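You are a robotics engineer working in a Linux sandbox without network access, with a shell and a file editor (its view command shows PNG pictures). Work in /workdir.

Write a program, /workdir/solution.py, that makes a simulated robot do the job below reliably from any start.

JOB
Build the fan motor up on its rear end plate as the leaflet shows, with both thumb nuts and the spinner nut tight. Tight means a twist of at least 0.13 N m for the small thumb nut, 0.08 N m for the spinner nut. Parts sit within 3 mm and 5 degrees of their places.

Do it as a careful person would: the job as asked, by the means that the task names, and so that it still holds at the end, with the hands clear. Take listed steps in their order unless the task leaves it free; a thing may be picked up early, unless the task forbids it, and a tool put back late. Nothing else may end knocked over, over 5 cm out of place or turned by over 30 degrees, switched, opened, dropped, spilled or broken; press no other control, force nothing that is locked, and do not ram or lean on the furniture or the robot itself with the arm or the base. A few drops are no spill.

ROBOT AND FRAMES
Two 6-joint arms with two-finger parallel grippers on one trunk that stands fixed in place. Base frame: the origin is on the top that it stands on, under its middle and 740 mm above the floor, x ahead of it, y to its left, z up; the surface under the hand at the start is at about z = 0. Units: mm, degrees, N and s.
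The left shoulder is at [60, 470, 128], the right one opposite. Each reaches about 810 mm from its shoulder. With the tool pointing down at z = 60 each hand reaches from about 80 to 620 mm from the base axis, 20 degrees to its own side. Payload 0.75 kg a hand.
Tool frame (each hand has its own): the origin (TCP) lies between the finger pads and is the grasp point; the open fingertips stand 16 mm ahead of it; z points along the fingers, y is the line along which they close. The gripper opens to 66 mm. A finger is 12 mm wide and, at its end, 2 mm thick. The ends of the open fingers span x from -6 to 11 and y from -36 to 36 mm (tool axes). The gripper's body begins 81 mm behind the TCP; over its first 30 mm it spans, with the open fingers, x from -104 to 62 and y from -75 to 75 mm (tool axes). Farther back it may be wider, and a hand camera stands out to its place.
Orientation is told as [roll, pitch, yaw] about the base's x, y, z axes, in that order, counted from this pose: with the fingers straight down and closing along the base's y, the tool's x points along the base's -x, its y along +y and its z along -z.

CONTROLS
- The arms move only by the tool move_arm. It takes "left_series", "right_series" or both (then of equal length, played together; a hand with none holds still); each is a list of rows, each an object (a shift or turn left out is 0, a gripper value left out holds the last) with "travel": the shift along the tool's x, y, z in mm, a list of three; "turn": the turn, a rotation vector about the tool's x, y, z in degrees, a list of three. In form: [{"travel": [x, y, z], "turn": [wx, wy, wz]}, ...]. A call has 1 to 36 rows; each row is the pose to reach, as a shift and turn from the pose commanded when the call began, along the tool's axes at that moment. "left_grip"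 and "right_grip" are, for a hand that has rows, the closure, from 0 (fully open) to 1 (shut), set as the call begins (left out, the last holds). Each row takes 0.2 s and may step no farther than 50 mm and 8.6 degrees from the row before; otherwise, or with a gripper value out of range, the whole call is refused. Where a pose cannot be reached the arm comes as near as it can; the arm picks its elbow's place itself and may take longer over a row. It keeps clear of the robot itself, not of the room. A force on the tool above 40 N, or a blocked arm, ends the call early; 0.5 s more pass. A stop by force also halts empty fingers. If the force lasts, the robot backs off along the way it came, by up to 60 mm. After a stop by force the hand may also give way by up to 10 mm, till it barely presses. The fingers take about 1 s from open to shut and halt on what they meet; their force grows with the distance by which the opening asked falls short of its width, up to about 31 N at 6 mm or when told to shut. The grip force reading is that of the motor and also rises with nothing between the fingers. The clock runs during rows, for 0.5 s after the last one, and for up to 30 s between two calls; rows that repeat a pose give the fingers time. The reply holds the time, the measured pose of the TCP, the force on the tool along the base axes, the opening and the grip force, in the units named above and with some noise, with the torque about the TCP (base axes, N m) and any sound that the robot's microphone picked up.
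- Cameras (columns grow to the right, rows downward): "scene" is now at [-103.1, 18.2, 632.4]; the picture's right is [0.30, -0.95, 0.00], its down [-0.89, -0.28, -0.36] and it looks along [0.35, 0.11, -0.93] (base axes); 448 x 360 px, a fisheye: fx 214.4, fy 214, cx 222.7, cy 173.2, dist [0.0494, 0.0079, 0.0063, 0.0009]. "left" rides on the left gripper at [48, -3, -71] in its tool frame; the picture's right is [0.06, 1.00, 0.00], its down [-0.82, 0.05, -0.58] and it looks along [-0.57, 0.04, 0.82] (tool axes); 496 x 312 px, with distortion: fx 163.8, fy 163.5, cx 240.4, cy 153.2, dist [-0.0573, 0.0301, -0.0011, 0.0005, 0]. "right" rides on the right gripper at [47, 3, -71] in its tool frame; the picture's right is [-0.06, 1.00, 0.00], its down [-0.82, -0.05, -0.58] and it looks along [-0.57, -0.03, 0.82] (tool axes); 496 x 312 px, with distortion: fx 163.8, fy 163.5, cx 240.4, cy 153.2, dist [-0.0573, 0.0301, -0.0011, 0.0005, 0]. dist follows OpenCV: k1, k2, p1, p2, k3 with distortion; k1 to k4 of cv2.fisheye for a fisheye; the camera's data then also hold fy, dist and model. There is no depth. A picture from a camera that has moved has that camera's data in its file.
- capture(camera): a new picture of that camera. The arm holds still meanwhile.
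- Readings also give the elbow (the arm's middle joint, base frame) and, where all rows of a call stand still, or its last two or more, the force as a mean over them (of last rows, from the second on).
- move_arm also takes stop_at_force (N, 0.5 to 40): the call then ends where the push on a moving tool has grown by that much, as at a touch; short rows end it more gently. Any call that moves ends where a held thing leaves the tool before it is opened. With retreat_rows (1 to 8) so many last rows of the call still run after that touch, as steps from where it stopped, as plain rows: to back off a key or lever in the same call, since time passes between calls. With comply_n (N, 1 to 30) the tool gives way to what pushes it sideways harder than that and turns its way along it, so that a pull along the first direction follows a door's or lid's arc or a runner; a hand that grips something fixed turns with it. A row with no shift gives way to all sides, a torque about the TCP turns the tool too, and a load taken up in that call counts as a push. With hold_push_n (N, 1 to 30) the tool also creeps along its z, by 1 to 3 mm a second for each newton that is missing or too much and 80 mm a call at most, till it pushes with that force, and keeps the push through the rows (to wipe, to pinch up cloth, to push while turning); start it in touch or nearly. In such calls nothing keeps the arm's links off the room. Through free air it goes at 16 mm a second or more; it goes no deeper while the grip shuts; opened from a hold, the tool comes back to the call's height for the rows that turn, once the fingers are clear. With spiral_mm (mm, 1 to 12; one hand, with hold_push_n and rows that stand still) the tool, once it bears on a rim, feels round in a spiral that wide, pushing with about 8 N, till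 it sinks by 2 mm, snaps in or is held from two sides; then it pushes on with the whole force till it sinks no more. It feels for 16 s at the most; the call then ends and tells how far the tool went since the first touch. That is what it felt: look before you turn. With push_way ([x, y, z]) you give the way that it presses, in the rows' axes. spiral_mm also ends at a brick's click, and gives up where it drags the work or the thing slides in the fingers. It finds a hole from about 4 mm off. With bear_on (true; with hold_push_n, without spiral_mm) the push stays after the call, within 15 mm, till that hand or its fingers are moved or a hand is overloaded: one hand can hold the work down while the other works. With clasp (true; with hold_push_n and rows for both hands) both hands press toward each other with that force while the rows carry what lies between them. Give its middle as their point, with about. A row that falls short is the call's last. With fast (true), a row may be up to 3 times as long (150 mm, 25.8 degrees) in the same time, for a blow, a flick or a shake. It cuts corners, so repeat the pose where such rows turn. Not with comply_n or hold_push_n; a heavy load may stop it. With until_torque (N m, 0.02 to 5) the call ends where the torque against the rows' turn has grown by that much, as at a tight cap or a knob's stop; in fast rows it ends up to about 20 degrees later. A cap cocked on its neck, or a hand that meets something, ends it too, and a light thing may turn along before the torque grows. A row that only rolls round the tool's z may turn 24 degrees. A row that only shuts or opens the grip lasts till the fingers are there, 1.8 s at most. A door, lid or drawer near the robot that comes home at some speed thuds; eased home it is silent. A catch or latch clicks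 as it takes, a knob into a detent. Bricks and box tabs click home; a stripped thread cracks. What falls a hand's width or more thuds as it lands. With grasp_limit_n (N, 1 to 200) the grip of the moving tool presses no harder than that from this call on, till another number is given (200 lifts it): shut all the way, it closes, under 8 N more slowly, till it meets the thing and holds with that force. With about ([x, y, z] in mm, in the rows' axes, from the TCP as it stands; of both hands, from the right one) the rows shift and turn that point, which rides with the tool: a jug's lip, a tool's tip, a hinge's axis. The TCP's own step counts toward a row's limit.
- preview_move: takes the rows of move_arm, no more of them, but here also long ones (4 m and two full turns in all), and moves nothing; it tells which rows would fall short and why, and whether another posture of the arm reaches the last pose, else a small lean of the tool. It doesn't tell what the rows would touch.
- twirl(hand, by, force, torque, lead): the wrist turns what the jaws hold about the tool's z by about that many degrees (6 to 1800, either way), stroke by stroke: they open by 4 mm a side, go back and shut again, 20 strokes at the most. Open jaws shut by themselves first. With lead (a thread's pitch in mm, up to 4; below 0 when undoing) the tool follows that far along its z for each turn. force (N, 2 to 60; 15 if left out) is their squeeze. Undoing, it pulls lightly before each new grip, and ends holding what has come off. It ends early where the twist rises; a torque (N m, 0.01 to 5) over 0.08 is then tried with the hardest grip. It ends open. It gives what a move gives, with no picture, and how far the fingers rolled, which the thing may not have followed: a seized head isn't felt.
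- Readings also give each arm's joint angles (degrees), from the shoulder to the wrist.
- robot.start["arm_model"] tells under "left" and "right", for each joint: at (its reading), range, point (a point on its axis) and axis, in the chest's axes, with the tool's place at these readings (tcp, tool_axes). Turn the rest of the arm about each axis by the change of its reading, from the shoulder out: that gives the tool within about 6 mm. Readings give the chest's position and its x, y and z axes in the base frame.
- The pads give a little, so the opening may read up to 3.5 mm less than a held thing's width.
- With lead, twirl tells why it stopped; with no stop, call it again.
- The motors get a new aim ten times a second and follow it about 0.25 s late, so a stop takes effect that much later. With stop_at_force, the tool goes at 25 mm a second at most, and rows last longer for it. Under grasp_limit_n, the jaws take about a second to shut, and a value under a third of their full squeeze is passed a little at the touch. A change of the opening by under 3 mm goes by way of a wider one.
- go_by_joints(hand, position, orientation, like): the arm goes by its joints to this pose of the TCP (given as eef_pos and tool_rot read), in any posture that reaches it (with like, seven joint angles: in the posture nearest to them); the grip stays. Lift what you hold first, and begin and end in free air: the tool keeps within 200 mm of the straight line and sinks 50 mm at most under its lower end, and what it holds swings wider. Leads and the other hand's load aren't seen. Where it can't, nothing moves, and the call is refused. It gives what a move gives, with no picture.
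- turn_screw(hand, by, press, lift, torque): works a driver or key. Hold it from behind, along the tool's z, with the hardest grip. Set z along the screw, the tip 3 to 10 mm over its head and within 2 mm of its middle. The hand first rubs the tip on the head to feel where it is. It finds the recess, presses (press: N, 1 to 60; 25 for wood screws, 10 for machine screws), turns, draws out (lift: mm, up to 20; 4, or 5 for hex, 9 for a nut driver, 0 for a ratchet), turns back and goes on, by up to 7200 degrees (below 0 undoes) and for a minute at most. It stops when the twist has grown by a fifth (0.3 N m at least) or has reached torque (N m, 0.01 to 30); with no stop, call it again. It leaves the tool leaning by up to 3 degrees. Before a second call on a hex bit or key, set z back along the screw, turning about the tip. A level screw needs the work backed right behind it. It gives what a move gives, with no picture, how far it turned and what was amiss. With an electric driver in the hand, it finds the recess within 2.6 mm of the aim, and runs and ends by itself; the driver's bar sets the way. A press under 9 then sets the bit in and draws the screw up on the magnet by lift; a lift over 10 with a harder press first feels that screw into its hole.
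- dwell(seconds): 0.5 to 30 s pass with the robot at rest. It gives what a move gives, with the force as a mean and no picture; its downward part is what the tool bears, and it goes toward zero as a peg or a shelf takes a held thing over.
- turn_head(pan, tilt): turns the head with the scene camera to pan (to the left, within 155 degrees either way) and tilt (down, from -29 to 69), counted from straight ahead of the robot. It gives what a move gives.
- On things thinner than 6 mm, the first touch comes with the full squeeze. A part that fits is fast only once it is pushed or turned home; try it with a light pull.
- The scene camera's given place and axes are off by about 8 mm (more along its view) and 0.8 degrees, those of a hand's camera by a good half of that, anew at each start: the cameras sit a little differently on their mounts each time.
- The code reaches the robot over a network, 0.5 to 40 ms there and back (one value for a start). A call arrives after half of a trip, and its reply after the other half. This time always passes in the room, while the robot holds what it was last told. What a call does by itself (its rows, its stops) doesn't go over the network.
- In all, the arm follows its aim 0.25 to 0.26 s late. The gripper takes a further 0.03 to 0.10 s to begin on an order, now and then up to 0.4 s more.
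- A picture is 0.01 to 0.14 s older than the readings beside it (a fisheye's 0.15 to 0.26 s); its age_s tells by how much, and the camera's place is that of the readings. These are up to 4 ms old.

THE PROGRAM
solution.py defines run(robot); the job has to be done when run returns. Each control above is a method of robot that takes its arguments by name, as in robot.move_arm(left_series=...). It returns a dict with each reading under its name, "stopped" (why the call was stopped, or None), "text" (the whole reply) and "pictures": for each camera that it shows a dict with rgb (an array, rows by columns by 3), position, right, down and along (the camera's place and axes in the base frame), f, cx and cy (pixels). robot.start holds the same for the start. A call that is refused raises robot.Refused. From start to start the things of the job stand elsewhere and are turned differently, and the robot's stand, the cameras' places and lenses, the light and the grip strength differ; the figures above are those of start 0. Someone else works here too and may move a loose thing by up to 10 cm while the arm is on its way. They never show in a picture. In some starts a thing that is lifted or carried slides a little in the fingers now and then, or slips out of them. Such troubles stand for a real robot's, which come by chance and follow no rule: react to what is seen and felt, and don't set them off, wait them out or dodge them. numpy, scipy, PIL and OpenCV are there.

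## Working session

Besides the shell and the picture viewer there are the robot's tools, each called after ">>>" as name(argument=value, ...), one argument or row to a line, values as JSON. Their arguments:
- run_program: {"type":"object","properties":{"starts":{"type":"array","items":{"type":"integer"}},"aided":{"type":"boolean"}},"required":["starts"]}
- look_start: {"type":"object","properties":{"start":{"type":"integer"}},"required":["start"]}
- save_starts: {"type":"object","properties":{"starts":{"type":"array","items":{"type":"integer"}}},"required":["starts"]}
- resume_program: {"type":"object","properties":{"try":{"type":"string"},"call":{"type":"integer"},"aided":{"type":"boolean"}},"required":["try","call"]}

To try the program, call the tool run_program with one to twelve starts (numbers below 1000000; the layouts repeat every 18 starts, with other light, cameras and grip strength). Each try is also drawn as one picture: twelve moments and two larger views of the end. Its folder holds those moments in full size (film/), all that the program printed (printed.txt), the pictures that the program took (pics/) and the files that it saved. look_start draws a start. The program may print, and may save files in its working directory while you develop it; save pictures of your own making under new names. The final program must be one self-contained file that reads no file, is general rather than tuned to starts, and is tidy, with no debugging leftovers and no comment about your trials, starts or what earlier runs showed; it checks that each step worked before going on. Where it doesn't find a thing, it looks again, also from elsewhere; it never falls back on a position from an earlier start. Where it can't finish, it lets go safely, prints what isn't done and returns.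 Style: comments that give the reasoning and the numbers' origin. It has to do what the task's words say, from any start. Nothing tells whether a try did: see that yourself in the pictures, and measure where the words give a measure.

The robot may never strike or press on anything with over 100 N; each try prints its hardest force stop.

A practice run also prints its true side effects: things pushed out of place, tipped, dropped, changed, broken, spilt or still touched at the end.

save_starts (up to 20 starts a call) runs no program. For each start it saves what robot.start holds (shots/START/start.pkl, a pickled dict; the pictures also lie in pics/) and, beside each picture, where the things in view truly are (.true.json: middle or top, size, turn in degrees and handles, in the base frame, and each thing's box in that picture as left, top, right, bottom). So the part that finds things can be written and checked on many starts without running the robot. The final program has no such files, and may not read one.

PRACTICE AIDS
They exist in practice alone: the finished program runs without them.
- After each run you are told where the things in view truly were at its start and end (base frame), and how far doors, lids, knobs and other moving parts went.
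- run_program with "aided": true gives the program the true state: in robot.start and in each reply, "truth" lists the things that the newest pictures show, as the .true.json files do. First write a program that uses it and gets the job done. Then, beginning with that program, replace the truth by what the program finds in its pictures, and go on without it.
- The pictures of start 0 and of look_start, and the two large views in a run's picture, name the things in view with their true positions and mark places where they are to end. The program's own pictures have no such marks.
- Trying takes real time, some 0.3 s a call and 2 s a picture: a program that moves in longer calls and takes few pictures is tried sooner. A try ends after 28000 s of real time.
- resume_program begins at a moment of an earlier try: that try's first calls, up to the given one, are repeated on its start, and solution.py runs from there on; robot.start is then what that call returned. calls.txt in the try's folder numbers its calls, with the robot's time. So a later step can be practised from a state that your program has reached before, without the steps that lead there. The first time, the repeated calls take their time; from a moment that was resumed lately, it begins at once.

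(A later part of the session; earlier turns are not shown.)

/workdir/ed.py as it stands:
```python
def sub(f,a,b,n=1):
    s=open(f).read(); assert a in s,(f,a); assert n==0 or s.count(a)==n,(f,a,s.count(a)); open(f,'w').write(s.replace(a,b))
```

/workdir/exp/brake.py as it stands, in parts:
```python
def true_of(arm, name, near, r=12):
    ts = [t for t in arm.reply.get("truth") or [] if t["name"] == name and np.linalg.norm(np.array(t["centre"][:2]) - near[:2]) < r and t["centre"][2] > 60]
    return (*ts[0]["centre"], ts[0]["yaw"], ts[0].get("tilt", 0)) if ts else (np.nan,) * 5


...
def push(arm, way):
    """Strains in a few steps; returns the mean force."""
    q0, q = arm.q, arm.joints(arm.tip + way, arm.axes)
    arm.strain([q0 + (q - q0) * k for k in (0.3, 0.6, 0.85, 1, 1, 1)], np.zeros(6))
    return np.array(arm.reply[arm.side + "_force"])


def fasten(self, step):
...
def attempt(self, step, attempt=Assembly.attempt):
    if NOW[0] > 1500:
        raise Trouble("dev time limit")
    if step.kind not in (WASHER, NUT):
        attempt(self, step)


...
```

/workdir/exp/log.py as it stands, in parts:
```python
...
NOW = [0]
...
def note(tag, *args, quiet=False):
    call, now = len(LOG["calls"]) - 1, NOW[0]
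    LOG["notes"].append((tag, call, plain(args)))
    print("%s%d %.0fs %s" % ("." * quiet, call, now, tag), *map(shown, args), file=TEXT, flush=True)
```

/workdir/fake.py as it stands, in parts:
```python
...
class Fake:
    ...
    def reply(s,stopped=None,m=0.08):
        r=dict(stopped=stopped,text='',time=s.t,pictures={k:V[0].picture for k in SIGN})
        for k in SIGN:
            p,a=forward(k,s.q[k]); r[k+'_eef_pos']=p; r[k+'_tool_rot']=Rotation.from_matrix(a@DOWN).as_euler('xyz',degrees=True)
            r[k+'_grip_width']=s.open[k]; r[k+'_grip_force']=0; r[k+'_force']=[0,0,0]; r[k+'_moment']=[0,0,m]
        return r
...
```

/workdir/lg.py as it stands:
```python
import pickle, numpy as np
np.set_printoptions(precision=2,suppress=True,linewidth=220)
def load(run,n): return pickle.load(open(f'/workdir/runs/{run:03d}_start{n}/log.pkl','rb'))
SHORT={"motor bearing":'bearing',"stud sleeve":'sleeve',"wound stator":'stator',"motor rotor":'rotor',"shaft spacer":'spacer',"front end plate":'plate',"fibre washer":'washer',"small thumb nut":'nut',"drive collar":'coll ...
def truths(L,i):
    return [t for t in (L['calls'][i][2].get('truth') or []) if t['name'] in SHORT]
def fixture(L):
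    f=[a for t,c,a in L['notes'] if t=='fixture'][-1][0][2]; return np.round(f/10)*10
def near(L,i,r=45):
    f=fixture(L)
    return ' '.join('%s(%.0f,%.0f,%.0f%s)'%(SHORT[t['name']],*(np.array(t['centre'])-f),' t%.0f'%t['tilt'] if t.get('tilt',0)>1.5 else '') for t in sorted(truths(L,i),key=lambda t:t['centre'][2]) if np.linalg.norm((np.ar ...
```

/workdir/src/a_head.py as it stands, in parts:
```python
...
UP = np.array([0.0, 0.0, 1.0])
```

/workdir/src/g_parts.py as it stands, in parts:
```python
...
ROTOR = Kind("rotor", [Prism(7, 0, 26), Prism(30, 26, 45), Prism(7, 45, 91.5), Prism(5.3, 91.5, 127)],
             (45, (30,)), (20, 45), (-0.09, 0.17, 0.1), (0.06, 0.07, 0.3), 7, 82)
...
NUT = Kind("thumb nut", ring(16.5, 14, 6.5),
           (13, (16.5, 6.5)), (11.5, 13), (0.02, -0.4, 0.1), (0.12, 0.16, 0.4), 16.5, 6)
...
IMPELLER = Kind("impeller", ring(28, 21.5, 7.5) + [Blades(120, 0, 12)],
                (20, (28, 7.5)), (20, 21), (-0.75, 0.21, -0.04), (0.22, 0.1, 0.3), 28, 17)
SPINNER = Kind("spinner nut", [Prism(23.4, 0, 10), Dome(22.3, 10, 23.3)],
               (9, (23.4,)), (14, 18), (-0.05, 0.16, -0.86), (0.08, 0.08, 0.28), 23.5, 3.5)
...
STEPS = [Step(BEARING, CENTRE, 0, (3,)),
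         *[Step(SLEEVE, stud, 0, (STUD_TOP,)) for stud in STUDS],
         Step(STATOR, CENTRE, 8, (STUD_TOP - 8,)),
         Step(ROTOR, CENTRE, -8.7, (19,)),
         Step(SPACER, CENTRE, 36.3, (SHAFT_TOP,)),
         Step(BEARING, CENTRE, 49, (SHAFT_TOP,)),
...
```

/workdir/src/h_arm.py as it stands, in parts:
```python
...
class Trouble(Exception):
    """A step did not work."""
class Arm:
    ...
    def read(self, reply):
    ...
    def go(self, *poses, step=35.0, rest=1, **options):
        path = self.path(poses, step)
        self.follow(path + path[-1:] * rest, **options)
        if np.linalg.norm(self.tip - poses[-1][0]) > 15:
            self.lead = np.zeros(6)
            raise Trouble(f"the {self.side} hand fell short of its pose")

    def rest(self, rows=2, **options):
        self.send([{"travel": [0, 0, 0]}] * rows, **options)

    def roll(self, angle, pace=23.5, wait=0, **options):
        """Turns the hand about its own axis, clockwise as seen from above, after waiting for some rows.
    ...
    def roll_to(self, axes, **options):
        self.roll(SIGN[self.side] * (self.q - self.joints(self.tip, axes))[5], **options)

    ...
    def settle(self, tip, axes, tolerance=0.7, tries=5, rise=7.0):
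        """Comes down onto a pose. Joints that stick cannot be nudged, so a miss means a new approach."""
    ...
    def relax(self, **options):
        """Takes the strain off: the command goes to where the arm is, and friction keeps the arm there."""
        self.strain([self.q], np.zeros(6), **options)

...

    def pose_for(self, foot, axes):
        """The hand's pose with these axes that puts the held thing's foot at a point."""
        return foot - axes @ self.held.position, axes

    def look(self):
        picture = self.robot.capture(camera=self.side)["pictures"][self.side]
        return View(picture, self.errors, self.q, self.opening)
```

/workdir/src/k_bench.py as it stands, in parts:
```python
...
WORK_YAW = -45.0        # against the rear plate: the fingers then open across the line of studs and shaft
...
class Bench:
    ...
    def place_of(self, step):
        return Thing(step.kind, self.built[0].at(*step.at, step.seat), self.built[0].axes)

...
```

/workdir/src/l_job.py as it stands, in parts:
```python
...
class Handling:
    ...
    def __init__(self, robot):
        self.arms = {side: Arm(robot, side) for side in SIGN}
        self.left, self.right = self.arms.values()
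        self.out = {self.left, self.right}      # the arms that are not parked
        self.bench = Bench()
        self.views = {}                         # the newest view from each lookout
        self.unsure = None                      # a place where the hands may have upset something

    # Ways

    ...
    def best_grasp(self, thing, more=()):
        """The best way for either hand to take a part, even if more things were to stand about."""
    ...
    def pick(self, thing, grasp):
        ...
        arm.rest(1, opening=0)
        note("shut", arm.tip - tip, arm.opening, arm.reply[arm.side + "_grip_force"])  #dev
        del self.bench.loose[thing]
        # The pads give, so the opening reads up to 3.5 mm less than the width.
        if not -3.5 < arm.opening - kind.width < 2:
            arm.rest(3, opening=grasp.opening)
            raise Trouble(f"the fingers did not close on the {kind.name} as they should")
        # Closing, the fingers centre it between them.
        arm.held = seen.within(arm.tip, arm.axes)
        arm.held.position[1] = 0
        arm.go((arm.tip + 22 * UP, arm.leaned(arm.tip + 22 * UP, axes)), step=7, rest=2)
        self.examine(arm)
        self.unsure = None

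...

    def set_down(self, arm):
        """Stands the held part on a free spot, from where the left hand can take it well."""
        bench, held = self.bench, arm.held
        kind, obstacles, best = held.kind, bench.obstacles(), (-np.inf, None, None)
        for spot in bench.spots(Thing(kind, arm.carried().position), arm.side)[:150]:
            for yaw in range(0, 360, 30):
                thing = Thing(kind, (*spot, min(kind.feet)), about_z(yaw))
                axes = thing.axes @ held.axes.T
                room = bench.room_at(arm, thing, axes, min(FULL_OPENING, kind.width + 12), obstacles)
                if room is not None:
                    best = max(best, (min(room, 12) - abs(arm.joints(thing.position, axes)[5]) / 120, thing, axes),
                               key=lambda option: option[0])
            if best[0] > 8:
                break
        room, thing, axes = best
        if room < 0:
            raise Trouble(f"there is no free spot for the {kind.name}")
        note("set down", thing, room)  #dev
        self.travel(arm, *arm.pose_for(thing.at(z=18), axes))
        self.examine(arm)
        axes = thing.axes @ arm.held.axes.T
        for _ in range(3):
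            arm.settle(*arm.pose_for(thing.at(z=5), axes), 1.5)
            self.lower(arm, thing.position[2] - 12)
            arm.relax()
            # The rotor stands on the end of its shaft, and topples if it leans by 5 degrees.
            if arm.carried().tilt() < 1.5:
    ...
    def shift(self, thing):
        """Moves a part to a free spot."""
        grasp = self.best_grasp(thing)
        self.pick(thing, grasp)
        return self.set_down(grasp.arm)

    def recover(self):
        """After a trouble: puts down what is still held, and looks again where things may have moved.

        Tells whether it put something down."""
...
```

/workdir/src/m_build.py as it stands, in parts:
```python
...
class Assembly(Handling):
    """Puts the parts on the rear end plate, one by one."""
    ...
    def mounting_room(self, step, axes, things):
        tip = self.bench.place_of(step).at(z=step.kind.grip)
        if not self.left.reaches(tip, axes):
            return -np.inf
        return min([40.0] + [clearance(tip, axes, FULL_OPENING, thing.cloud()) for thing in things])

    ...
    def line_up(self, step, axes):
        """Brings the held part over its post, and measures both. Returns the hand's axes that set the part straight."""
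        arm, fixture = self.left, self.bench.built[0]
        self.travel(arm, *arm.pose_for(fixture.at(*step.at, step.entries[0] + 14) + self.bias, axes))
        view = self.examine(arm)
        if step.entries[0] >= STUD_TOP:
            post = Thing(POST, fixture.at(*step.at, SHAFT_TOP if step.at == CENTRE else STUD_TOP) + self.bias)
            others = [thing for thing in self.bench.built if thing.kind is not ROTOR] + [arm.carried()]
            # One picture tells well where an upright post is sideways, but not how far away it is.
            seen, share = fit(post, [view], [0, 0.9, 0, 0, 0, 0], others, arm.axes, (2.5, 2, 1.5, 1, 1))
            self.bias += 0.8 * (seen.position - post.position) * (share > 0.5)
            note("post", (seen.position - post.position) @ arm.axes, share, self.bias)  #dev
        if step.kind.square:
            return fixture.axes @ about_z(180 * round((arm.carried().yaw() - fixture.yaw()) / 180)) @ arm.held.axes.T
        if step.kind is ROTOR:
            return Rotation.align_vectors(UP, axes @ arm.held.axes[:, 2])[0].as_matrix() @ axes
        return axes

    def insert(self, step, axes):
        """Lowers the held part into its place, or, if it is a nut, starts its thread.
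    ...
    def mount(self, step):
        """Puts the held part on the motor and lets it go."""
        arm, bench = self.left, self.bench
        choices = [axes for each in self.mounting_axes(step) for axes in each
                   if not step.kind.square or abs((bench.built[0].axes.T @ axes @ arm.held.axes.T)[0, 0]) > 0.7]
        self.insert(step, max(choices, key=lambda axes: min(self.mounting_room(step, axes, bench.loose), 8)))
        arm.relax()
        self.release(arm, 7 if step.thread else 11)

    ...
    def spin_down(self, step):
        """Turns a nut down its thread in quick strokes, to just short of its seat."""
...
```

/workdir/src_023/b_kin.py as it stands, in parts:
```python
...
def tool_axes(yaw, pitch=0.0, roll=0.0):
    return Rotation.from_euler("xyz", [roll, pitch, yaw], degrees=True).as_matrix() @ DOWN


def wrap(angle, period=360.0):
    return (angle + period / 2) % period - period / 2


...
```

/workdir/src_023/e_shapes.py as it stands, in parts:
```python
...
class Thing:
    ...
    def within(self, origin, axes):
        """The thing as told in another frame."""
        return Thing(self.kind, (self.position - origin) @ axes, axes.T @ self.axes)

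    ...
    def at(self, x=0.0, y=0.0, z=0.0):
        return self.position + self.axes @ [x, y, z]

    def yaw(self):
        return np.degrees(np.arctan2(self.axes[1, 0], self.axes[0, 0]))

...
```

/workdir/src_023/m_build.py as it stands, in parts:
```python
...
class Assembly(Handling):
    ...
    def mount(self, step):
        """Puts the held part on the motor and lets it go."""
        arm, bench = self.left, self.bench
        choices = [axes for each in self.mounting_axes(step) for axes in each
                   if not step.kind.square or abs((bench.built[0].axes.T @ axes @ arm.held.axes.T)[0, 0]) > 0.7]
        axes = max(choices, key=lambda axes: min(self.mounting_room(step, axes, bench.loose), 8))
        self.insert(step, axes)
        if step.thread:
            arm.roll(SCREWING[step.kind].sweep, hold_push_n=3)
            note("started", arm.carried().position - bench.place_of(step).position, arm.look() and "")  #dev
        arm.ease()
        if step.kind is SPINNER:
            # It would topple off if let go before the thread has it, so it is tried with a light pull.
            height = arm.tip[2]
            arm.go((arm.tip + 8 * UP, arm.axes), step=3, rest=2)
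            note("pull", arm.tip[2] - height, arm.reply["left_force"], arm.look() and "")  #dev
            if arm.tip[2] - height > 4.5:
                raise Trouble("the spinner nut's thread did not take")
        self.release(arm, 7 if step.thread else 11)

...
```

View /workdir/v/leaf26.png

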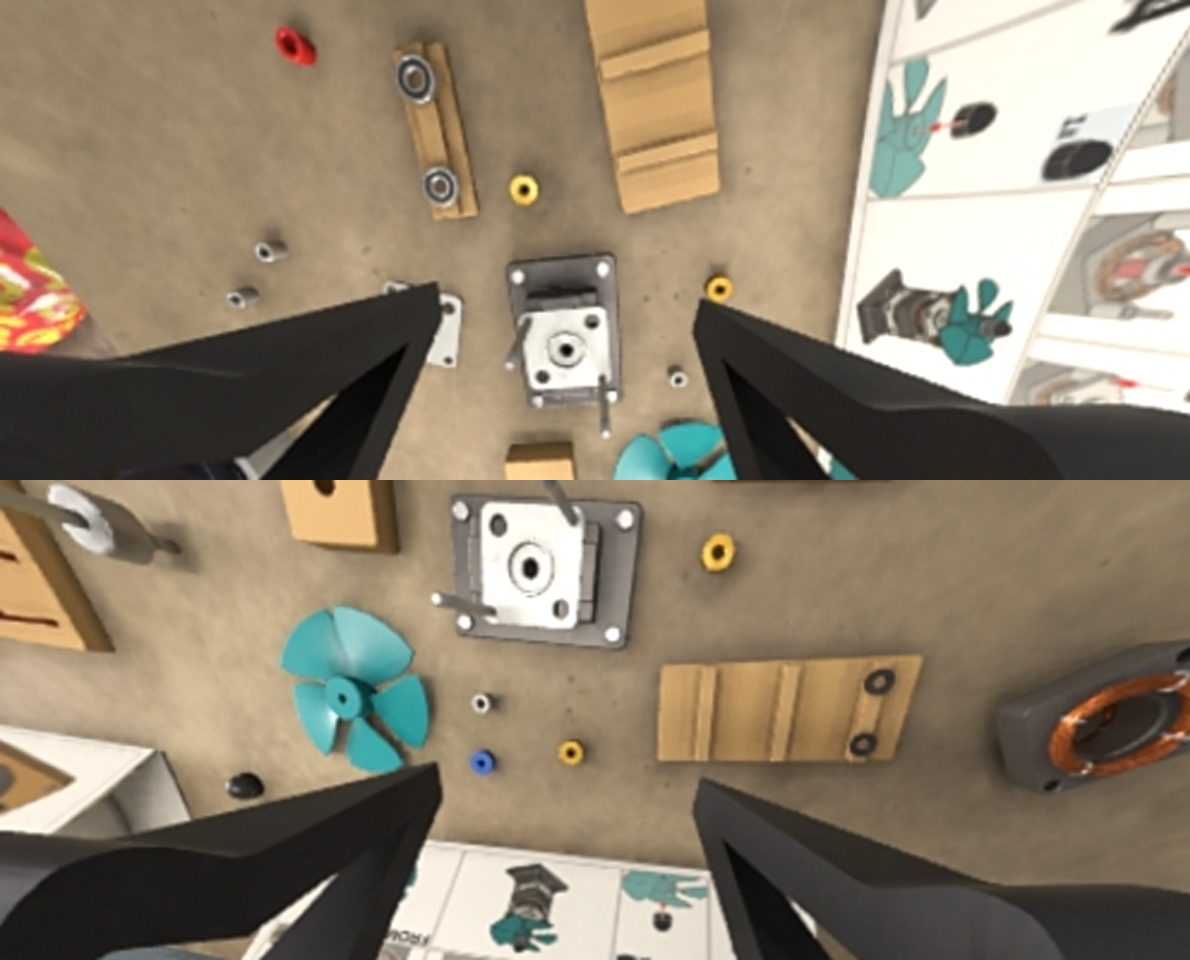

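View /workdir/runs/027_start2/film.png

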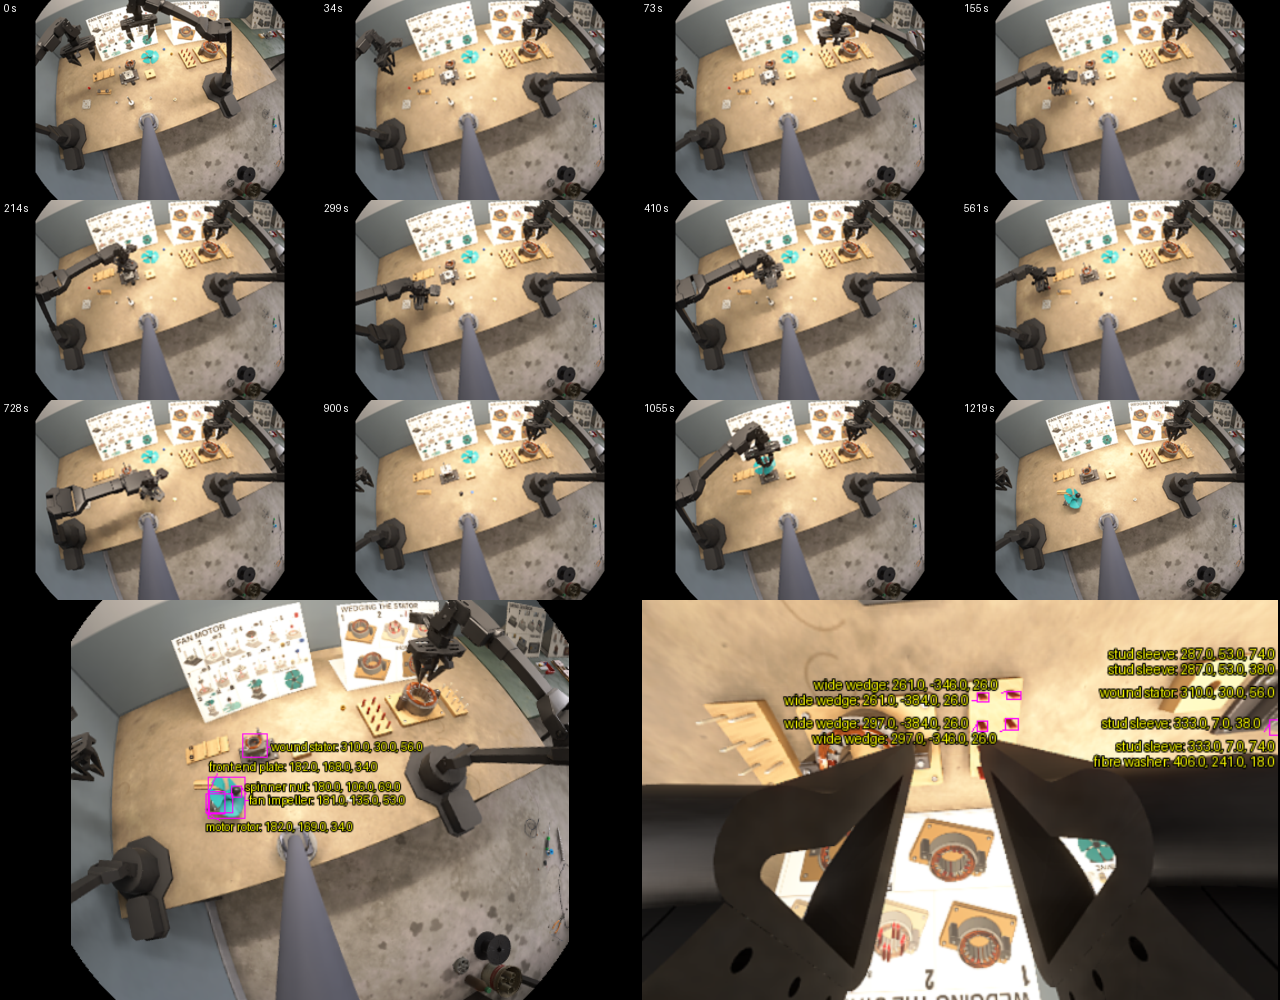

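```bash
cd /workdir; cat exp/tight.py; cat t24.py; python t24.py 26 "thumb nut" 0 2 7 | cut -c1-170
```

```text
def true_of(arm, name, near, r=12):
    ts = [t for t in arm.reply.get("truth") or [] if t["name"] == name and np.linalg.norm(np.array(t["centre"][:2]) - near[:2]) < r and t["centre"][2] > 60]
    return (*ts[0]["centre"], ts[0]["yaw"], ts[0].get("tilt", 0)) if ts else (np.nan,) * 5


def phase(job, step):
    place = job.bench.place_of(step).position
    if step.kind is NUT:
        return true_of(job.left, "small thumb nut", place)[3]
    return true_of(job.left, "spinner nut", place)[3] - true_of(job.left, "motor rotor", place)[3]


ZERO = [0]


def mount(self, step, mount=Assembly.mount):
    arm = self.left
    relax = arm.relax
    if step.kind in (ROTOR, COLLAR, IMPELLER) and PRESS:
        release = self.release
        def pressed(arm, gap):
            q = arm.joints(arm.tip - 22 * UP, arm.axes)
            arm.strain([(arm.q + q) / 2, q, q], np.zeros(6))
            note("pressed", arm.reply["left_force"], arm.tip)
            arm.relax()
            note("fast?", step.kind is not ROTOR and arm.tug())
            if step.kind is not ROTOR: self.lower(arm, self.bench.place_of(step).position[2] - 4)
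            arm.relax()
            release(arm, gap)
        self.release = pressed
    try:
        mount(self, step)
    finally:
        self.__dict__.pop("release", None)
    if step.thread:
        ZERO[0] = phase(self, step) + 59.5
        note("zero", ZERO[0])


def stroke(self, step, yaw, sweep, tips, dx, pace, limit, push=(0, 0), grip=200):
    arm = self.left
    axes = tool_axes(yaw)
    tip = self.bench.place_of(step).at(z=tips) + self.bias + axes @ [dx, 0, 0]
    arm.roll_to(axes, wait=2, opening=step.kind.width + 7)
    off = arm.settle(tip, axes, 0.9, tries=3, rise=5)
    arm.look()
    arm.rest(1, opening=0, grasp_limit_n=grip)
    before = wrap(phase(self, step) - ZERO[0])
    rotor = true_of(arm, "motor rotor", self.bench.built[0].position)
    if any(push):
        outward = (tip - shoulder("left")) * [1, 1, 0]
        q = arm.joints(arm.tip + push[0] * outward / np.linalg.norm(outward) - push[1] * UP, arm.axes)
        arm.strain([(arm.q + q) / 2, q, q], np.zeros(6))
    force, m0, q0, stop = arm.reply["left_force"], arm.reply["left_moment"][2], arm.q[5], ""
    try:
        arm.roll(sweep, pace=pace, **({"until_torque": limit} if limit else {}))
    except Trouble as t:
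        stop = str(t)[:70]
    note("V", (tips, dx, pace, limit, push, grip), "short %.0f -> %.0f" % (before, wrap(phase(self, step) - ZERO[0])), "rolled %.0f" % abs(arm.q[5] - q0),
         "m %.2f %.2f" % (m0, arm.reply["left_moment"][2]), "F", force, arm.reply["left_grip_force"], arm.opening, off @ axes, (arm.tip - tip) @ axes,
         "rotor %.0f t%.0f" % (wrap(true_of(arm, "motor rotor", self.bench.built[0].position)[3] - rotor[3]), rotor[4]), stop)
    arm.relax()


def fasten(self, step):
    arm = self.left
    self.spin_down(step)
    if step.kind is NUT:
        yaw, weak = self.bench.built[0].yaw() + WORK_YAW + 15, 24 if step is STEPS[12] else 200
        for tips, dx, pace, grip in [(8, 2.5, 21, weak), (0.5, 2.5, 21, weak), (0.5, 2.5, 21, weak), (0.5, 2.5, 4, weak), (0.5, 5, 21, weak), (0.5, 6.5, 21, weak), (0.5, 6.5, 4, weak),
                                     (0.5, 2.5, 8, 200), (0.5, 5.5, 8, 200)]:
            stroke(self, step, yaw, 32, tips, dx, pace, 0.15, grip=grip)
    else:
        outward = self.bench.built[0].position - shoulder("left")
        yaw = np.degrees(np.arctan2(outward[1], outward[0])) + 90 + 30
        axes = self.mounting_axes(step)[0][0]
        for _ in range(2):
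            self.regrip(step, axes)
            arm.roll(288, pace=21, wait=2, opening=step.kind.width - 8)
            note("more", wrap(phase(self, step) - ZERO[0]))
        for push in [(0, 0), (0, 15), (-4, 0), (4, 0), (-7, 0), (7, 0), (-11, 0), (11, 0), (-14, 0), (-11, 10)]:
            stroke(self, step, yaw, 60, 2.5, 2.5, 12, 0.12, push)
    arm.rest(3, opening=step.kind.width + 7)


def attempt(self, step, attempt=Assembly.attempt):
    if NOW[0] > 1900:
        raise Trouble("dev time limit")
    attempt(self, step)


PRESS = True
Assembly.mount, Assembly.fasten, Assembly.attempt = mount, fasten, attempt
from lg import *
import sys
run=int(sys.argv[1]); kind=sys.argv[2]
for n in map(int,sys.argv[3:]):
    L=load(run,n); step=None
    for t,c,a in L['notes']:
        if t=='STEP': step=a[0]
        if step!=kind: continue
        if t in('zero','more'): print(n,t,a[0])
        if t=='V':
            v=a[0]
            if kind=='thumb nut': print('  ',v[:3],v[5],a[1][6:],a[2][7:],a[3][2:],'g%.0f'%a[6],'o%.1f'%a[7],a[9].round(0),'STOP' if a[11] else '')
            else: print('  ',v[4],a[1][6:],a[2][7:],a[3][2:],np.round(a[5]),'g%.0f'%a[6],a[9].round(0),a[10],'STOP' if a[11] else '')
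0 zero 222.5
   [8, 2.5, 21] 24 12 -> 6 31 -0.05 0.13 g22 o16.0 [-0.  2.  2.] 
   [0.5, 2.5, 21] 24 6 -> 4 31 -0.05 0.10 g20 o16.1 [0. 2. 2.] 
   [0.5, 2.5, 21] 24 4 -> 0 31 -0.04 0.14 g23 o15.9 [0. 3. 1.] 
   [0.5, 2.5, 4] 24 0 -> -0 31 0.01 0.16 g22 o16.0 [-0.  2.  0.] 
   [0.5, 5, 21] 24 -0 -> -0 31 -0.07 0.09 g22 o15.2 [2. 4. 1.] 
   [0.5, 6.5, 21] 24 -0 -> -2 32 -0.03 0.12 g20 o14.7 [ 1.  6. -1.] 
   [0.5, 6.5, 4] 24 -2 -> -2 32 -0.05 0.14 g18 o14.4 [ 2.  5. -1.] 
   [0.5, 2.5, 8] 200 -2 -> -6 31 -0.04 0.17 g30 o16.0 [-0.  2.  1.] 
   [0.5, 5.5, 8] 200 -6 -> -8 24 -0.05 -0.16 g31 o15.3 [ 1.  4. -0.] STOP
0 zero -56.5
   [8, 2.5, 21] 200 14 -> -4 31 0.00 0.10 g31 o16.0 [0. 2. 2.] 
   [0.5, 2.5, 21] 200 -4 -> -8 31 -0.03 0.17 g31 o15.7 [-1.  1.  1.] 
   [0.5, 2.5, 21] 200 -8 -> -8 31 -0.03 0.12 g31 o15.9 [-1.  1. -0.] 
   [0.5, 2.5, 4] 200 -8 -> -10 31 -0.10 0.18 g31 o15.7 [-0.  1.  0.] 
   [0.5, 5, 21] 200 -10 -> -10 31 -0.08 0.11 g31 o15.8 [-0.  3. -0.] 
   [0.5, 6.5, 21] 200 -10 -> -10 31 -0.11 0.18 g31 o15.7 [-2.  3. -0.] 
   [0.5, 6.5, 4] 200 -10 -> -12 31 -0.03 0.21 g31 o15.8 [-2.  3.  1.] 
   [0.5, 2.5, 8] 200 -12 -> -12 31 -0.07 0.20 g31 o15.6 [-1.  1.  1.] 
   [0.5, 5.5, 8] 200 -12 -> -12 31 -0.03 0.18 g31 o15.9 [-1.  3.  1.] 
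2 zero -40.5
   [8, 2.5, 21] 24 18 -> 2 31 -0.07 0.11 g24 o15.7 [-0.  2.  0.] 
   [0.5, 2.5, 21] 24 2 -> -0 31 -0.05 0.10 g24 o16.0 [ 0.  2. -1.] 
   [0.5, 2.5, 21] 24 -0 -> -30 31 -0.04 0.13 g24 o16.1 [-1.  2.  2.] 
   [0.5, 2.5, 4] 24 -30 -> -32 31 -0.09 0.14 g24 o15.8 [1. 2. 0.] 
   [0.5, 5, 21] 24 -32 -> -32 31 -0.06 0.14 g24 o15.7 [-2.  3.  0.] 
   [0.5, 6.5, 21] 24 -32 -> -34 28 -0.04 -0.13 g24 o13.4 [3. 6. 1.] STOP
   [0.5, 6.5, 4] 24 -34 -> -34 19 -0.01 -0.20 g24 o13.4 [4. 4. 1.] STOP
   [0.5, 2.5, 8] 200 -34 -> -64 31 -0.03 0.14 g24 o16.1 [-1.  1.  2.] 
   [0.5, 5.5, 8] 200 -64 -> -74 31 -0.03 0.14 g24 o15.1 [1. 4. 2.] 
2 zero 166.5
   [8, 2.5, 21] 200 14 -> -2 31 -0.08 0.13 g24 o16.0 [-1.  1.  1.] 
   [0.5, 2.5, 21] 200 -2 -> -6 31 -0.05 0.18 g24 o16.0 [2. 3. 2.] 
   [0.5, 2.5, 21] 200 -6 -> -6 31 -0.05 0.16 g24 o16.3 [-1.  1. -0.] 
   [0.5, 2.5, 4] 200 -6 -> -8 31 -0.04 0.17 g24 o16.2 [-0.  2.  0.] 
   [0.5, 5, 21] 200 -8 -> -8 31 -0.04 0.14 g24 o16.1 [-1.  3.  0.] 
   [0.5, 6.5, 21] 200 -8 -> -8 31 -0.02 0.14 g24 o13.9 [3. 6. 0.] 
   [0.5, 6.5, 4] 200 -8 -> -10 19 -0.11 -0.13 g24 o15.2 [ 2.  3. -1.] STOP
   [0.5, 2.5, 8] 200 -10 -> -10 31 -0.06 0.17 g24 o16.1 [-0.  2.  2.] 
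   [0.5, 5.5, 8] 200 -10 -> -10 31 -0.12 0.16 g24 o16.0 [-1.  3.  0.] 
7 zero 142.5
   [8, 2.5, 21] 24 12 -> 6 31 -0.05 0.10 g18 o16.0 [-1.  1.  0.] 
   [0.5, 2.5, 21] 24 6 -> 4 31 -0.05 0.14 g21 o16.0 [ 1.  2. -1.] 
   [0.5, 2.5, 21] 24 4 -> 4 32 -0.02 0.14 g20 o16.1 [0. 1. 1.] 
   [0.5, 2.5, 4] 24 4 -> 4 31 0.02 0.11 g19 o16.0 [-1.  1. -2.] 
   [0.5, 5, 21] 24 4 -> 2 31 -0.08 0.13 g19 o16.0 [-2.  2.  1.] 
   [0.5, 6.5, 21] 24 2 -> 0 31 -0.03 0.15 g19 o13.9 [ 3.  5. -0.] 
   [0.5, 6.5, 4] 24 0 -> -0 31 -0.11 0.10 g18 o14.1 [2. 5. 0.] 
   [0.5, 2.5, 8] 200 -0 -> -0 31 -0.07 0.11 g26 o0.0 [ -3.   1. -14.] 
   [0.5, 5.5, 8] 200 -0 -> -0 31 -0.06 0.09 g26 o0.0 [ -4.   2. -14.] 
7 zero 181.5
   [8, 2.5, 21] 200 12 -> -4 31 -0.11 0.14 g33 o15.9 [0. 1. 0.] 
   [0.5, 2.5, 21] 200 -4 -> -10 31 0.03 0.17 g33 o15.9 [-1.  0. -0.] 
   [0.5, 2.5, 21] 200 -10 -> -10 31 0.00 0.21 g33 o16.0 [0. 1. 1.] 
   [0.5, 2.5, 4] 200 -10 -> -12 15 -0.08 -0.16 g33 o15.7 [0. 0. 0.] STOP
   [0.5, 5, 21] 200 -12 -> -12 31 -0.04 0.16 g33 o15.7 [1. 3. 1.] 
   [0.5, 6.5, 21] 200 -12 -> -14 31 -0.05 -0.04 g33 o14.3 [ 3.  4. -0.] STOP
   [0.5, 6.5, 4] 200 -12 -> -14 13 -0.09 -0.23 g33 o15.2 [2. 1. 1.] STOP
   [0.5, 2.5, 8] 200 -14 -> -14 17 -0.07 -0.16 g33 o16.1 [-0.  0.  2.] STOP
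   [0.5, 5.5, 8] 200 -14 -> -14 31 -0.04 0.20 g33 o15.3 [0. 3. 2.] 
```

```bash
cd /workdir; cat src/k_bench.py; awk '/STEP impeller/{f=1} f' runs/027_start0/log.txt | head -20 | cut -c1-220
```

```text
# ------------------------------------------------------------------ planning

TABLE = np.array([[-40.0, -440.0], [620.0, 600.0]])     # the corners of what the hands can reach of it
WORK_YAW = -45.0        # against the rear plate: the fingers then open across the line of studs and shaft


def mid_table(tip):
    """The nearest point where the hand can turn, clear of the mast, the leaflet and the arms' feet."""
    return np.clip(tip, [200, -320, 0], [380, 320, 500])


def out_of_reach(places):
    """How far places lie beyond where the left hand, which builds the motor, grips with ease from above."""
    return np.linalg.norm(places - shoulder("left")[:2], axis=-1) - 550


@dataclass
class Grasp:
    arm: Arm
    axes: np.ndarray
    opening: float
    direct: bool        # whether the part can go onto the motor in this grip
    room: float
    merit: float


class Bench:
    """What is known to stand where, and the ways of the hands among it."""

    def __init__(self):
        self.wanted = [step.kind for step in STEPS]     # the kinds that are still loose
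        self.loose = {}                 # the parts found of them, with their merits
        self.built = []                 # the rear end plate and the parts on it
        self.tall = np.zeros((0, 3))    # spots on high things, such as the leaflets
        self.clutter = np.zeros((0, 2))     # edges of low things, such as the wooden rests
        self.doubted = []               # sightings that did not hold from near
        self.faint = []                 # parts that were taken for gone
        self.tried = []                 # parts, with the axes of the hand that went for them

    def place_of(self, step):
        return Thing(step.kind, self.built[0].at(*step.at, step.seat), self.built[0].axes)

    def things(self, without=None):
        return [thing for thing in self.built + list(self.loose) if thing is not without]

    def obstacles(self, without=None):
        return np.vstack([OWN_PARTS, self.tall] + [thing.cloud() for thing in self.things(without)])

    def note_tall(self, points):
        for thing in self.things():
            points = points[~covers(thing, points, 12)]
        points = points[points[:, 2] > 30]
        # A spot with no neighbours is a mismatch.
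        self.tall = points[KDTree(points).query_ball_point(points, 30, return_length=True) >= 3]

    def note_clutter(self, patch):
        # The table's grain stays under 0.3.
        edges = np.max([abs(patch.edges(level)) for level in (9, RAIL, 26)], axis=0)
        points = patch.place(np.argwhere(edges[::2, ::2] > 0.4) * 2)
        for thing in self.loose:
            points = points[~covers(thing, points, 10 if thing.kind.large else 6)]
        inside = ((self.clutter >= patch.low) & (self.clutter < patch.place(patch.size))).all(1)
        self.clutter = np.vstack([self.clutter[~inside], points])

    def missing(self, view):
        """The loose parts that a view should show well, and does not."""
        gone = []
        for thing in self.loose:
            if (np.linalg.norm(view.position - thing.position) < 320 and nearest_views([view], thing, 1)
                    and not any(alike(thing, other) for other in self.faint)):
                others = [other for other in self.things(thing) if np.linalg.norm(other.position - thing.position) < 200]
                # Parts that are there score 0.4 or more, the bare table 0.3 at most.
                if (len(thing.edges(view, others)[0]) > 0.7 * len(thing.edges(view)[0])
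                        and search(thing, [view], 5, others=others)[1] < 0.33):
                    gone.append(thing)
        return gone

    def carry_height(self, arm):
        """A height at which the fingertips, and what hangs below them, pass over all parts."""
        hang = arm.held.kind.grip + 0.3 * np.ptp(arm.held.cloud()[:, 0]) / 2 if arm.held else 0
        return max([170] + [thing.position[2] + thing.kind.height + 16 + hang for thing in self.things()])

    def room_at(self, arm, thing, axes, opening, obstacles):
        """How clear the hand stays as it comes to a part and grips it; None where it cannot get there."""
        tip, above = thing.at(z=thing.kind.grip), thing.at(z=thing.kind.height + 22)
        wrist, foot = (tip - axes[:, 2] * HAND)[:2], shoulder(arm.side)[:2]
        # The forearm, some 70 mm wide, must pass the mast, and the hand's body the low things.
        if (not arm.reaches(tip, axes) or np.linalg.norm(np.linspace(foot, wrist, 40), axis=1).min() < 78
                or (tip + BODY_CORNERS @ axes.T)[..., 2].min() < 32):
            return None
        high = np.r_[tip[:2], 180]
        poses = [(tip, opening), (tip, thing.kind.width), (above, min(FULL_OPENING, thing.kind.width + 36))]
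        poses += [(point, FULL_OPENING) for point in np.linspace(high, mid_table(high), 3)]
        return min(clearance(point, arm.leaned(point, axes), width, obstacles) for point, width in poses)

    def grasps(self, arm, thing, yaws, pitches, obstacles):
        kind = thing.kind
        obstacles = obstacles[np.linalg.norm(obstacles[:, :2] - thing.position[:2], axis=1) < 280]
        clutter = self.clutter[np.linalg.norm(self.clutter - thing.position[:2], axis=1) < 60] - thing.position[:2]
        for yaw in yaws:
            for pitch in pitches:
                axes = thing.axes @ tool_axes(yaw - thing.yaw(), pitch)
                for gap in (16, 9):
                    opening = min(FULL_OPENING, kind.width + gap)
                    room = self.room_at(arm, thing, axes, opening, obstacles)
                    if room is None:
                        break
                    along, across = abs(clutter @ about_z(yaw)[:2, :2]).T
                    under = ((along < 10) & (across > kind.width / 2) & (across < opening / 2 + 8)).sum()
                    lowest = thing.at(z=kind.grip)[2] - abs(axes[2, 1]) * opening / 2 - abs(axes[2, 0]) * 6
                    direct = arm.side == "left" and pitch == 0
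                    failures = sum(alike(thing, other) and abs(axes[:, 1] @ old[:, 1]) > 0.85 for other, old in self.tried)
                    # Room counts up to 9 mm; clutter under the fingers, a detour and an odd pose count against it.
                    merit = (min(room, 9) + 0.03 * room - 0.25 * under - 0.15 * abs(pitch) - 4 * (not direct) - 2 * (gap < 16)
                             + 2 * min(lowest, 0) - abs(arm.joints(thing.position, axes)[5]) / 120 - 3 * failures)
                    yield Grasp(arm, axes, opening, direct, room, merit)
                    if room > 7:
                        break

    def spots(self, thing, side):
        """Free places in this hand's reach. Those away from the motor and within the left hand's reach come first."""
        places = np.array([(x, y) for x in range(110, 430, 10) for y in range(-260, 400, 10)], float)
        reach = np.linalg.norm(places - shoulder(side)[:2], axis=1)
        # Nearer to the left shoulder than 285 mm, the left hand cannot take a tall part from above.
        places = places[(reach > 240) & (reach < 570) & (np.linalg.norm(places - shoulder("left")[:2], axis=1) > 285)]
        radius = np.linalg.norm(thing.cloud()[:, :2] - thing.position[:2], axis=1).max()
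        room = KDTree(np.vstack([self.obstacles(thing)[:, :2], self.clutter])).query(places)[0] - radius
        near = np.maximum(0, 150 - np.linalg.norm(places - self.built[0].position[:2], axis=1))
        merit = np.minimum(room, 40) - 0.3 * near - 0.02 * np.linalg.norm(places - thing.position[:2], axis=1)
        merit -= np.where(out_of_reach(places) > 0, 60 + out_of_reach(places), 0)
        return [places[i] for i in np.argsort(-merit) if room[i] > 4]
669 853s STEP impeller
669 853s pick impeller(410.7 -85.0 0.0) left yaw -60 lean 24 room 40.0 merit 2.5 open 44
.671 856s watch []
.673 858s watch []
673 858s seen impeller(412.0 -86.5 0.0) [ 1.36 -1.47  0.03] 0.56 0.47 3.57
680 870s shut [-1.77 -1.28 -2.63] 28.60 30.70
.682 871s slide 0 0.92 [-1.63  0.21 -0.08]
682 871s held impeller(6.0 0.0 13.0 t23.9) [-1.63  0.21 -0.08] 0.81 28.60
683 871s TROUBLE there is no free spot for the impeller 
684 871s TROUBLE there is no free spot for the impeller 
685 871s TROUBLE there is no free spot for the impeller 
686 871s TROUBLE there is no free spot for the impeller 
687 871s TROUBLE there is no free spot for the impeller 
688 871s TROUBLE there is no free spot for the impeller 
688 871s GAVE UP the impeller could not be fitted
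.689 872s sink [ 0.37 -0.11  2.6 ] 30.68 [2.40 -2.90 1.70]
.690 873s sink [ 0.5  -0.38  4.  ] 30.18 [1.50 -2.50 0.90]
.691 874s sink [ 0.27 -0.32  5.81] 29.99 [-0.10 1.00 0.80]
.692 875s sink [ 0.35 -0.69  5.8 ] 28.29 [-0.40 1.30 1.60]
.693 875s sink [ 0.25 -0.29  5.08] 25.87 [-1.00 1.80 1.20]
```

```bash
cd /workdir; cat > t32.py <<'E'
from lg import *
for run,n in [(26,0),(26,2),(26,7)]:
    L=load(run,n); out=[]
    for name,a,r,lines in L['calls']:
        if name=='move_arm' and 'left_grip' in a and 'left_grip_force' in r:
            out.append((round(66*(1-a['left_grip']),1),r['left_grip_width'],r['left_grip_force']))
    out=np.array(out)
    free=out[(abs(out[:,0]-out[:,1])<3)&(out[:,0]>5)&(out[:,0]<60)]
    print(n,len(free)); print(free[::8][:14].tolist())
    part=out[(out[:,0]>5)&(out[:,1]-out[:,0]>3)]; print('  part',part[::20].tolist())
    full=out[(out[:,0]==0)]; print('  full',full[::4].tolist())
    st=[a for t,c,a in L['notes'] if t=='stroke']
    m=np.array([a[1] for a in st]); print('  stroke moments',m[:35].mean().round(3),m[:35].std().round(3),m[35:70].mean().round(3),m[70:].round(2))
E
python t32.py
```

```text
0 166
[[58.0, 57.8, 0.0], [23.0, 23.2, 0.1], [50.0, 50.0, 0.1], [33.0, 33.1, 0.0], [28.0, 27.8, 0.2], [52.5, 53.0, 0.1], [23.5, 23.7, 0.1], [23.5, 23.2, 0.1], [23.5, 24.0, 0.0], [23.5, 23.0, 0.1], [23.5, 22.9, 0.0], [52.5, 52.9, 0.1], [23.5, 23.7, 0.0], [23.5, 22.9, 0.2]]
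  part [[8.5, 16.0, 26.9], [8.5, 16.2, 24.0], [8.5, 16.0, 25.3], [8.5, 16.0, 24.0]]
  full [[0.0, 57.3, 30.8], [0.0, 16.0, 31.0], [0.0, 12.8, 31.1], [0.0, 10.9, 30.8], [0.0, 15.9, 31.1], [0.0, 16.0, 22.4], [0.0, 15.9, 31.1], [0.0, 15.7, 30.7], [0.0, 15.7, 31.3], [0.0, 16.7, 30.8], [0.0, 23.1, 31.1], [0.0, 23.1, 31.2], [0.0, 22.6, 31.5]]
  stroke moments 0.081 0.024 0.08 [0.09 0.04 0.06 0.12 0.08 0.07 0.05]
2 162
[[58.0, 57.8, 0.0], [23.0, 22.8, 0.1], [23.0, 23.0, 0.0], [48.0, 48.2, 0.1], [25.5, 24.8, 0.0], [23.5, 23.3, 0.1], [23.5, 22.8, 0.1], [23.5, 23.5, 0.0], [23.5, 24.0, 0.0], [23.5, 23.0, 0.0], [23.5, 23.1, 0.1], [23.5, 23.0, 0.0], [23.5, 23.0, 0.1], [23.5, 24.0, 0.0]]
  part [[8.5, 16.5, 19.8], [8.5, 16.1, 18.6], [8.5, 16.2, 18.9], [8.5, 16.3, 18.7]]
  full [[0.0, 21.5, 24.3], [0.0, 22.9, 23.8], [0.0, 21.1, 23.8], [0.0, 57.1, 24.1], [0.0, 16.2, 23.9], [0.0, 16.2, 24.3], [0.0, 15.8, 23.9], [0.0, 16.3, 24.3], [0.0, 16.2, 23.4], [0.0, 29.1, 24.0], [0.0, 23.1, 24.2], [0.0, 22.7, 23.7], [0.0, 22.8, 23.9]]
  stroke moments 0.085 0.02 0.089 [0.07 0.09 0.08 0.07 0.14 0.08 0.08]
7 154
[[58.0, 58.0, 0.0], [23.0, 22.8, 0.1], [38.0, 38.0, 0.0], [50.5, 49.8, 0.1], [23.5, 23.7, 0.0], [23.5, 24.2, 0.0], [23.5, 23.8, 0.1], [23.5, 23.2, 0.1], [23.5, 23.8, 0.1], [23.5, 23.2, 0.1], [23.5, 23.8, 0.1], [23.5, 22.9, 0.0], [23.5, 23.8, 0.0], [23.5, 23.1, 0.1]]
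  part [[8.5, 15.8, 21.6], [8.5, 15.9, 26.0], [8.5, 15.8, 26.2], [8.5, 16.1, 27.2]]
  full [[0.0, 20.8, 33.4], [0.0, 6.7, 32.8], [0.0, 11.0, 32.8], [0.0, 15.8, 32.7], [0.0, 16.2, 19.5], [0.0, 0.0, 25.8], [0.0, 15.8, 33.2], [0.0, 15.8, 32.8], [0.0, 17.0, 33.4], [0.0, 22.6, 33.1], [0.0, 22.8, 32.9], [0.0, 20.3, 32.9]]
  stroke moments 0.091 0.019 0.087 [0.09 0.03 0.09 0.12 0.06 0.1  0.08]
```

```bash
cd /workdir; cat > /tmp/e1.py <<'E'
from ed import sub
sub('src/l_job.py','''    def set_down(self, arm):
        """Stands the held part on a free spot, from where the left hand can take it well."""
        bench, held = self.bench, arm.held
''','''    def free_spot(self, arm):
        """Where the held part can stand, and the left hand take it well: the part there and the hand's axes, or None."""
        bench, held = self.bench, arm.held
''')
sub('src/l_job.py','''        room, thing, axes = best
        if room < 0:
            raise Trouble(f"there is no free spot for the {kind.name}")
        note("set down", thing, room)  #dev
''','''        return best[1:] if best[0] >= 0 else None

    def set_down(self, arm):
        """Stands the held part on a free spot or, if there is none, where it came from."""
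        bench, kind = self.bench, arm.held.kind
        thing, axes = self.free_spot(arm) or self.origin
        note("set down", thing)  #dev
''')
sub('src/l_job.py','''        arm.held = seen.within(arm.tip, arm.axes)
        arm.held.position[1] = 0
''','''        arm.held, self.origin = seen.within(arm.tip, arm.axes), (seen, axes)
        arm.held.position[1] = 0
''')
sub('src/l_job.py','''        self.unsure = None                      # a place where the hands may have upset something
''','''        self.unsure = None                      # a place where the hands may have upset something
        self.origin = None                      # the part picked up last, as it stood, and the hand's axes there
''')
sub('src/m_build.py','''            grasp = self.best_grasp(thing)
            if grasp is None or grasp.direct:
                return self.pick(thing, grasp)
            thing = self.shift(thing)
''','''            grasp = self.best_grasp(thing)
            self.pick(thing, grasp)
            # The impeller needs a wide spot. If there is none, a leaning hand does as well on top of the motor.
            if grasp.direct or (kind is IMPELLER and grasp.arm is self.left and not self.free_spot(self.left)):
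                return
            thing = self.set_down(grasp.arm)
''')
sub('src/m_build.py','''        if step.kind is ROTOR:
            return Rotation.align_vectors(UP, axes @ arm.held.axes[:, 2])[0].as_matrix() @ axes
        return axes
''','''        return arm.upright(axes) if step.kind is ROTOR else axes
''')
sub('src/m_build.py','''        self.insert(step, max(choices, key=lambda axes: min(self.mounting_room(step, axes, bench.loose), 8)))
''','''        axes = max(choices, key=lambda axes: min(self.mounting_room(step, axes, bench.loose), 8))
        self.insert(step, arm.upright(axes) if step.kind is IMPELLER else axes)
''')
sub('src/h_arm.py','''    def pose_for(self, foot, axes):''','''    def upright(self, axes):
        """These axes, leaning as it takes to hold the thing upright."""
        return Rotation.align_vectors(UP, axes @ self.held.axes[:, 2])[0].as_matrix() @ axes

    def pose_for(self, foot, axes):''')
E
PYTHONPATH=/workdir python /tmp/e1.py
cat > exp/brake2.py <<'E'
ZERO = [0]


def nut_phase(job, step):
    return true_of(job.left, "small thumb nut", job.bench.place_of(step).position)[3]


def mount(self, step, mount=Assembly.mount):
    mount(self, step)
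    if step.kind is NUT:
        ZERO[0] = nut_phase(self, step) + 59.5
        note("zero", ZERO[0])


def nut_stroke(self, step, sweep, dx, pace, limit, shove=0, grip=200, tips=0.5):
    arm = self.left
    axes = tool_axes(self.bench.built[0].yaw() + WORK_YAW + sweep / 2)
    tip = self.bench.place_of(step).at(z=tips) + self.bias + axes @ [dx, 0, 0]
    arm.rest(2, opening=step.kind.width + 9, grasp_limit_n=200)
    arm.roll_to(axes)
    for _ in range(3):
        off = arm.settle(tip, axes, 0.9, tries=3, rise=4)
        if off[2] < 3:
            break
        note("on top", off)
        arm.go((tip + 25 * UP, axes))
        arm.settle(tip + 20 * UP, axes, 1.0)
    arm.look()
    arm.rest(1, opening=0, grasp_limit_n=grip)
    before, width, stop = wrap(nut_phase(self, step) - ZERO[0]), arm.opening, ""
    try:
        if shove:
            push(arm, -shove * tool_axes(self.bench.built[0].yaw() + WORK_YAW)[:, 0])
        force, m0, q0, w1 = arm.reply["left_force"], arm.reply["left_moment"][2], arm.q[5], arm.opening
        arm.roll(sweep, pace=pace, until_torque=limit)
    except Trouble as t:
        stop = str(t)[:160]
    note("N", (dx, pace, limit, shove, grip), before, wrap(nut_phase(self, step) - ZERO[0]), abs(arm.q[5] - q0), m0, arm.reply["left_moment"][2],
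         force, arm.reply["left_grip_force"], (width, w1, arm.opening), off @ axes, (arm.tip - tip) @ axes, stop)
    arm.relax()


def fasten2(self, step):
    if step.kind is SPINNER:
        return fasten(self, step)
    self.spin_down(step)
    if step is STEPS[12]:
        for limit in (0.06, 0.08, 0.10, 0.115, 0.13, 0.145, 0.16):
            nut_stroke(self, step, 26, 2.5, 1.0, limit)
    else:
        for dx, shove, grip in [(2.5, 0, 26)] * 3 + [(6.5, 0, 26), (7.5, 7, 26), (8.5, 13, 26), (8.5, 18, 26), (2.5, 0, 200), (8, 13, 200)]:
            nut_stroke(self, step, 26, dx, 3, 0.15 if grip < 200 else 0.2, shove, grip)
    self.left.rest(3, opening=step.kind.width + 9, grasp_limit_n=200)


def attempt2(self, step):
    if NOW[0] > 2000:
        raise Trouble("dev time limit")
    ATTEMPT(self, step)


Assembly.fasten, Assembly.attempt, Assembly.mount = fasten2, attempt2, mount
E
python - <<'E'
s=open('/workdir/exp/brake.py').read()
s=s[:s.index('def attempt(')]+'ATTEMPT = Assembly.attempt\n\n\n'+open('/workdir/exp/brake2.py').read()
open('/workdir/exp/brake3.py','w').write(s)
E
python mk.py exp/brake3.py; cat fake2.py | head -40; time python fake2.py 0 exp/brake3.py | tail -30 | cut -c1-220
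```

```text
s=open('/workdir/fake.py').read().replace("R=Fake()","exec(open('/workdir/exp/'+sys.argv[2]).read()); STEP[0]=STEPS[12]; R=Fake()")
exec(s)Traceback (most recent call last):
  File "/workdir/fake2.py", line 2, in <module>
    exec(s)
    ~~~~^^^
  File "<string>", line 86, in <module>
FileNotFoundError: [Errno 2] No such file or directory: '/workdir/exp/exp/brake3.py'

real	0m0.965s
user	0m0.792s
sys	0m0.153s
```

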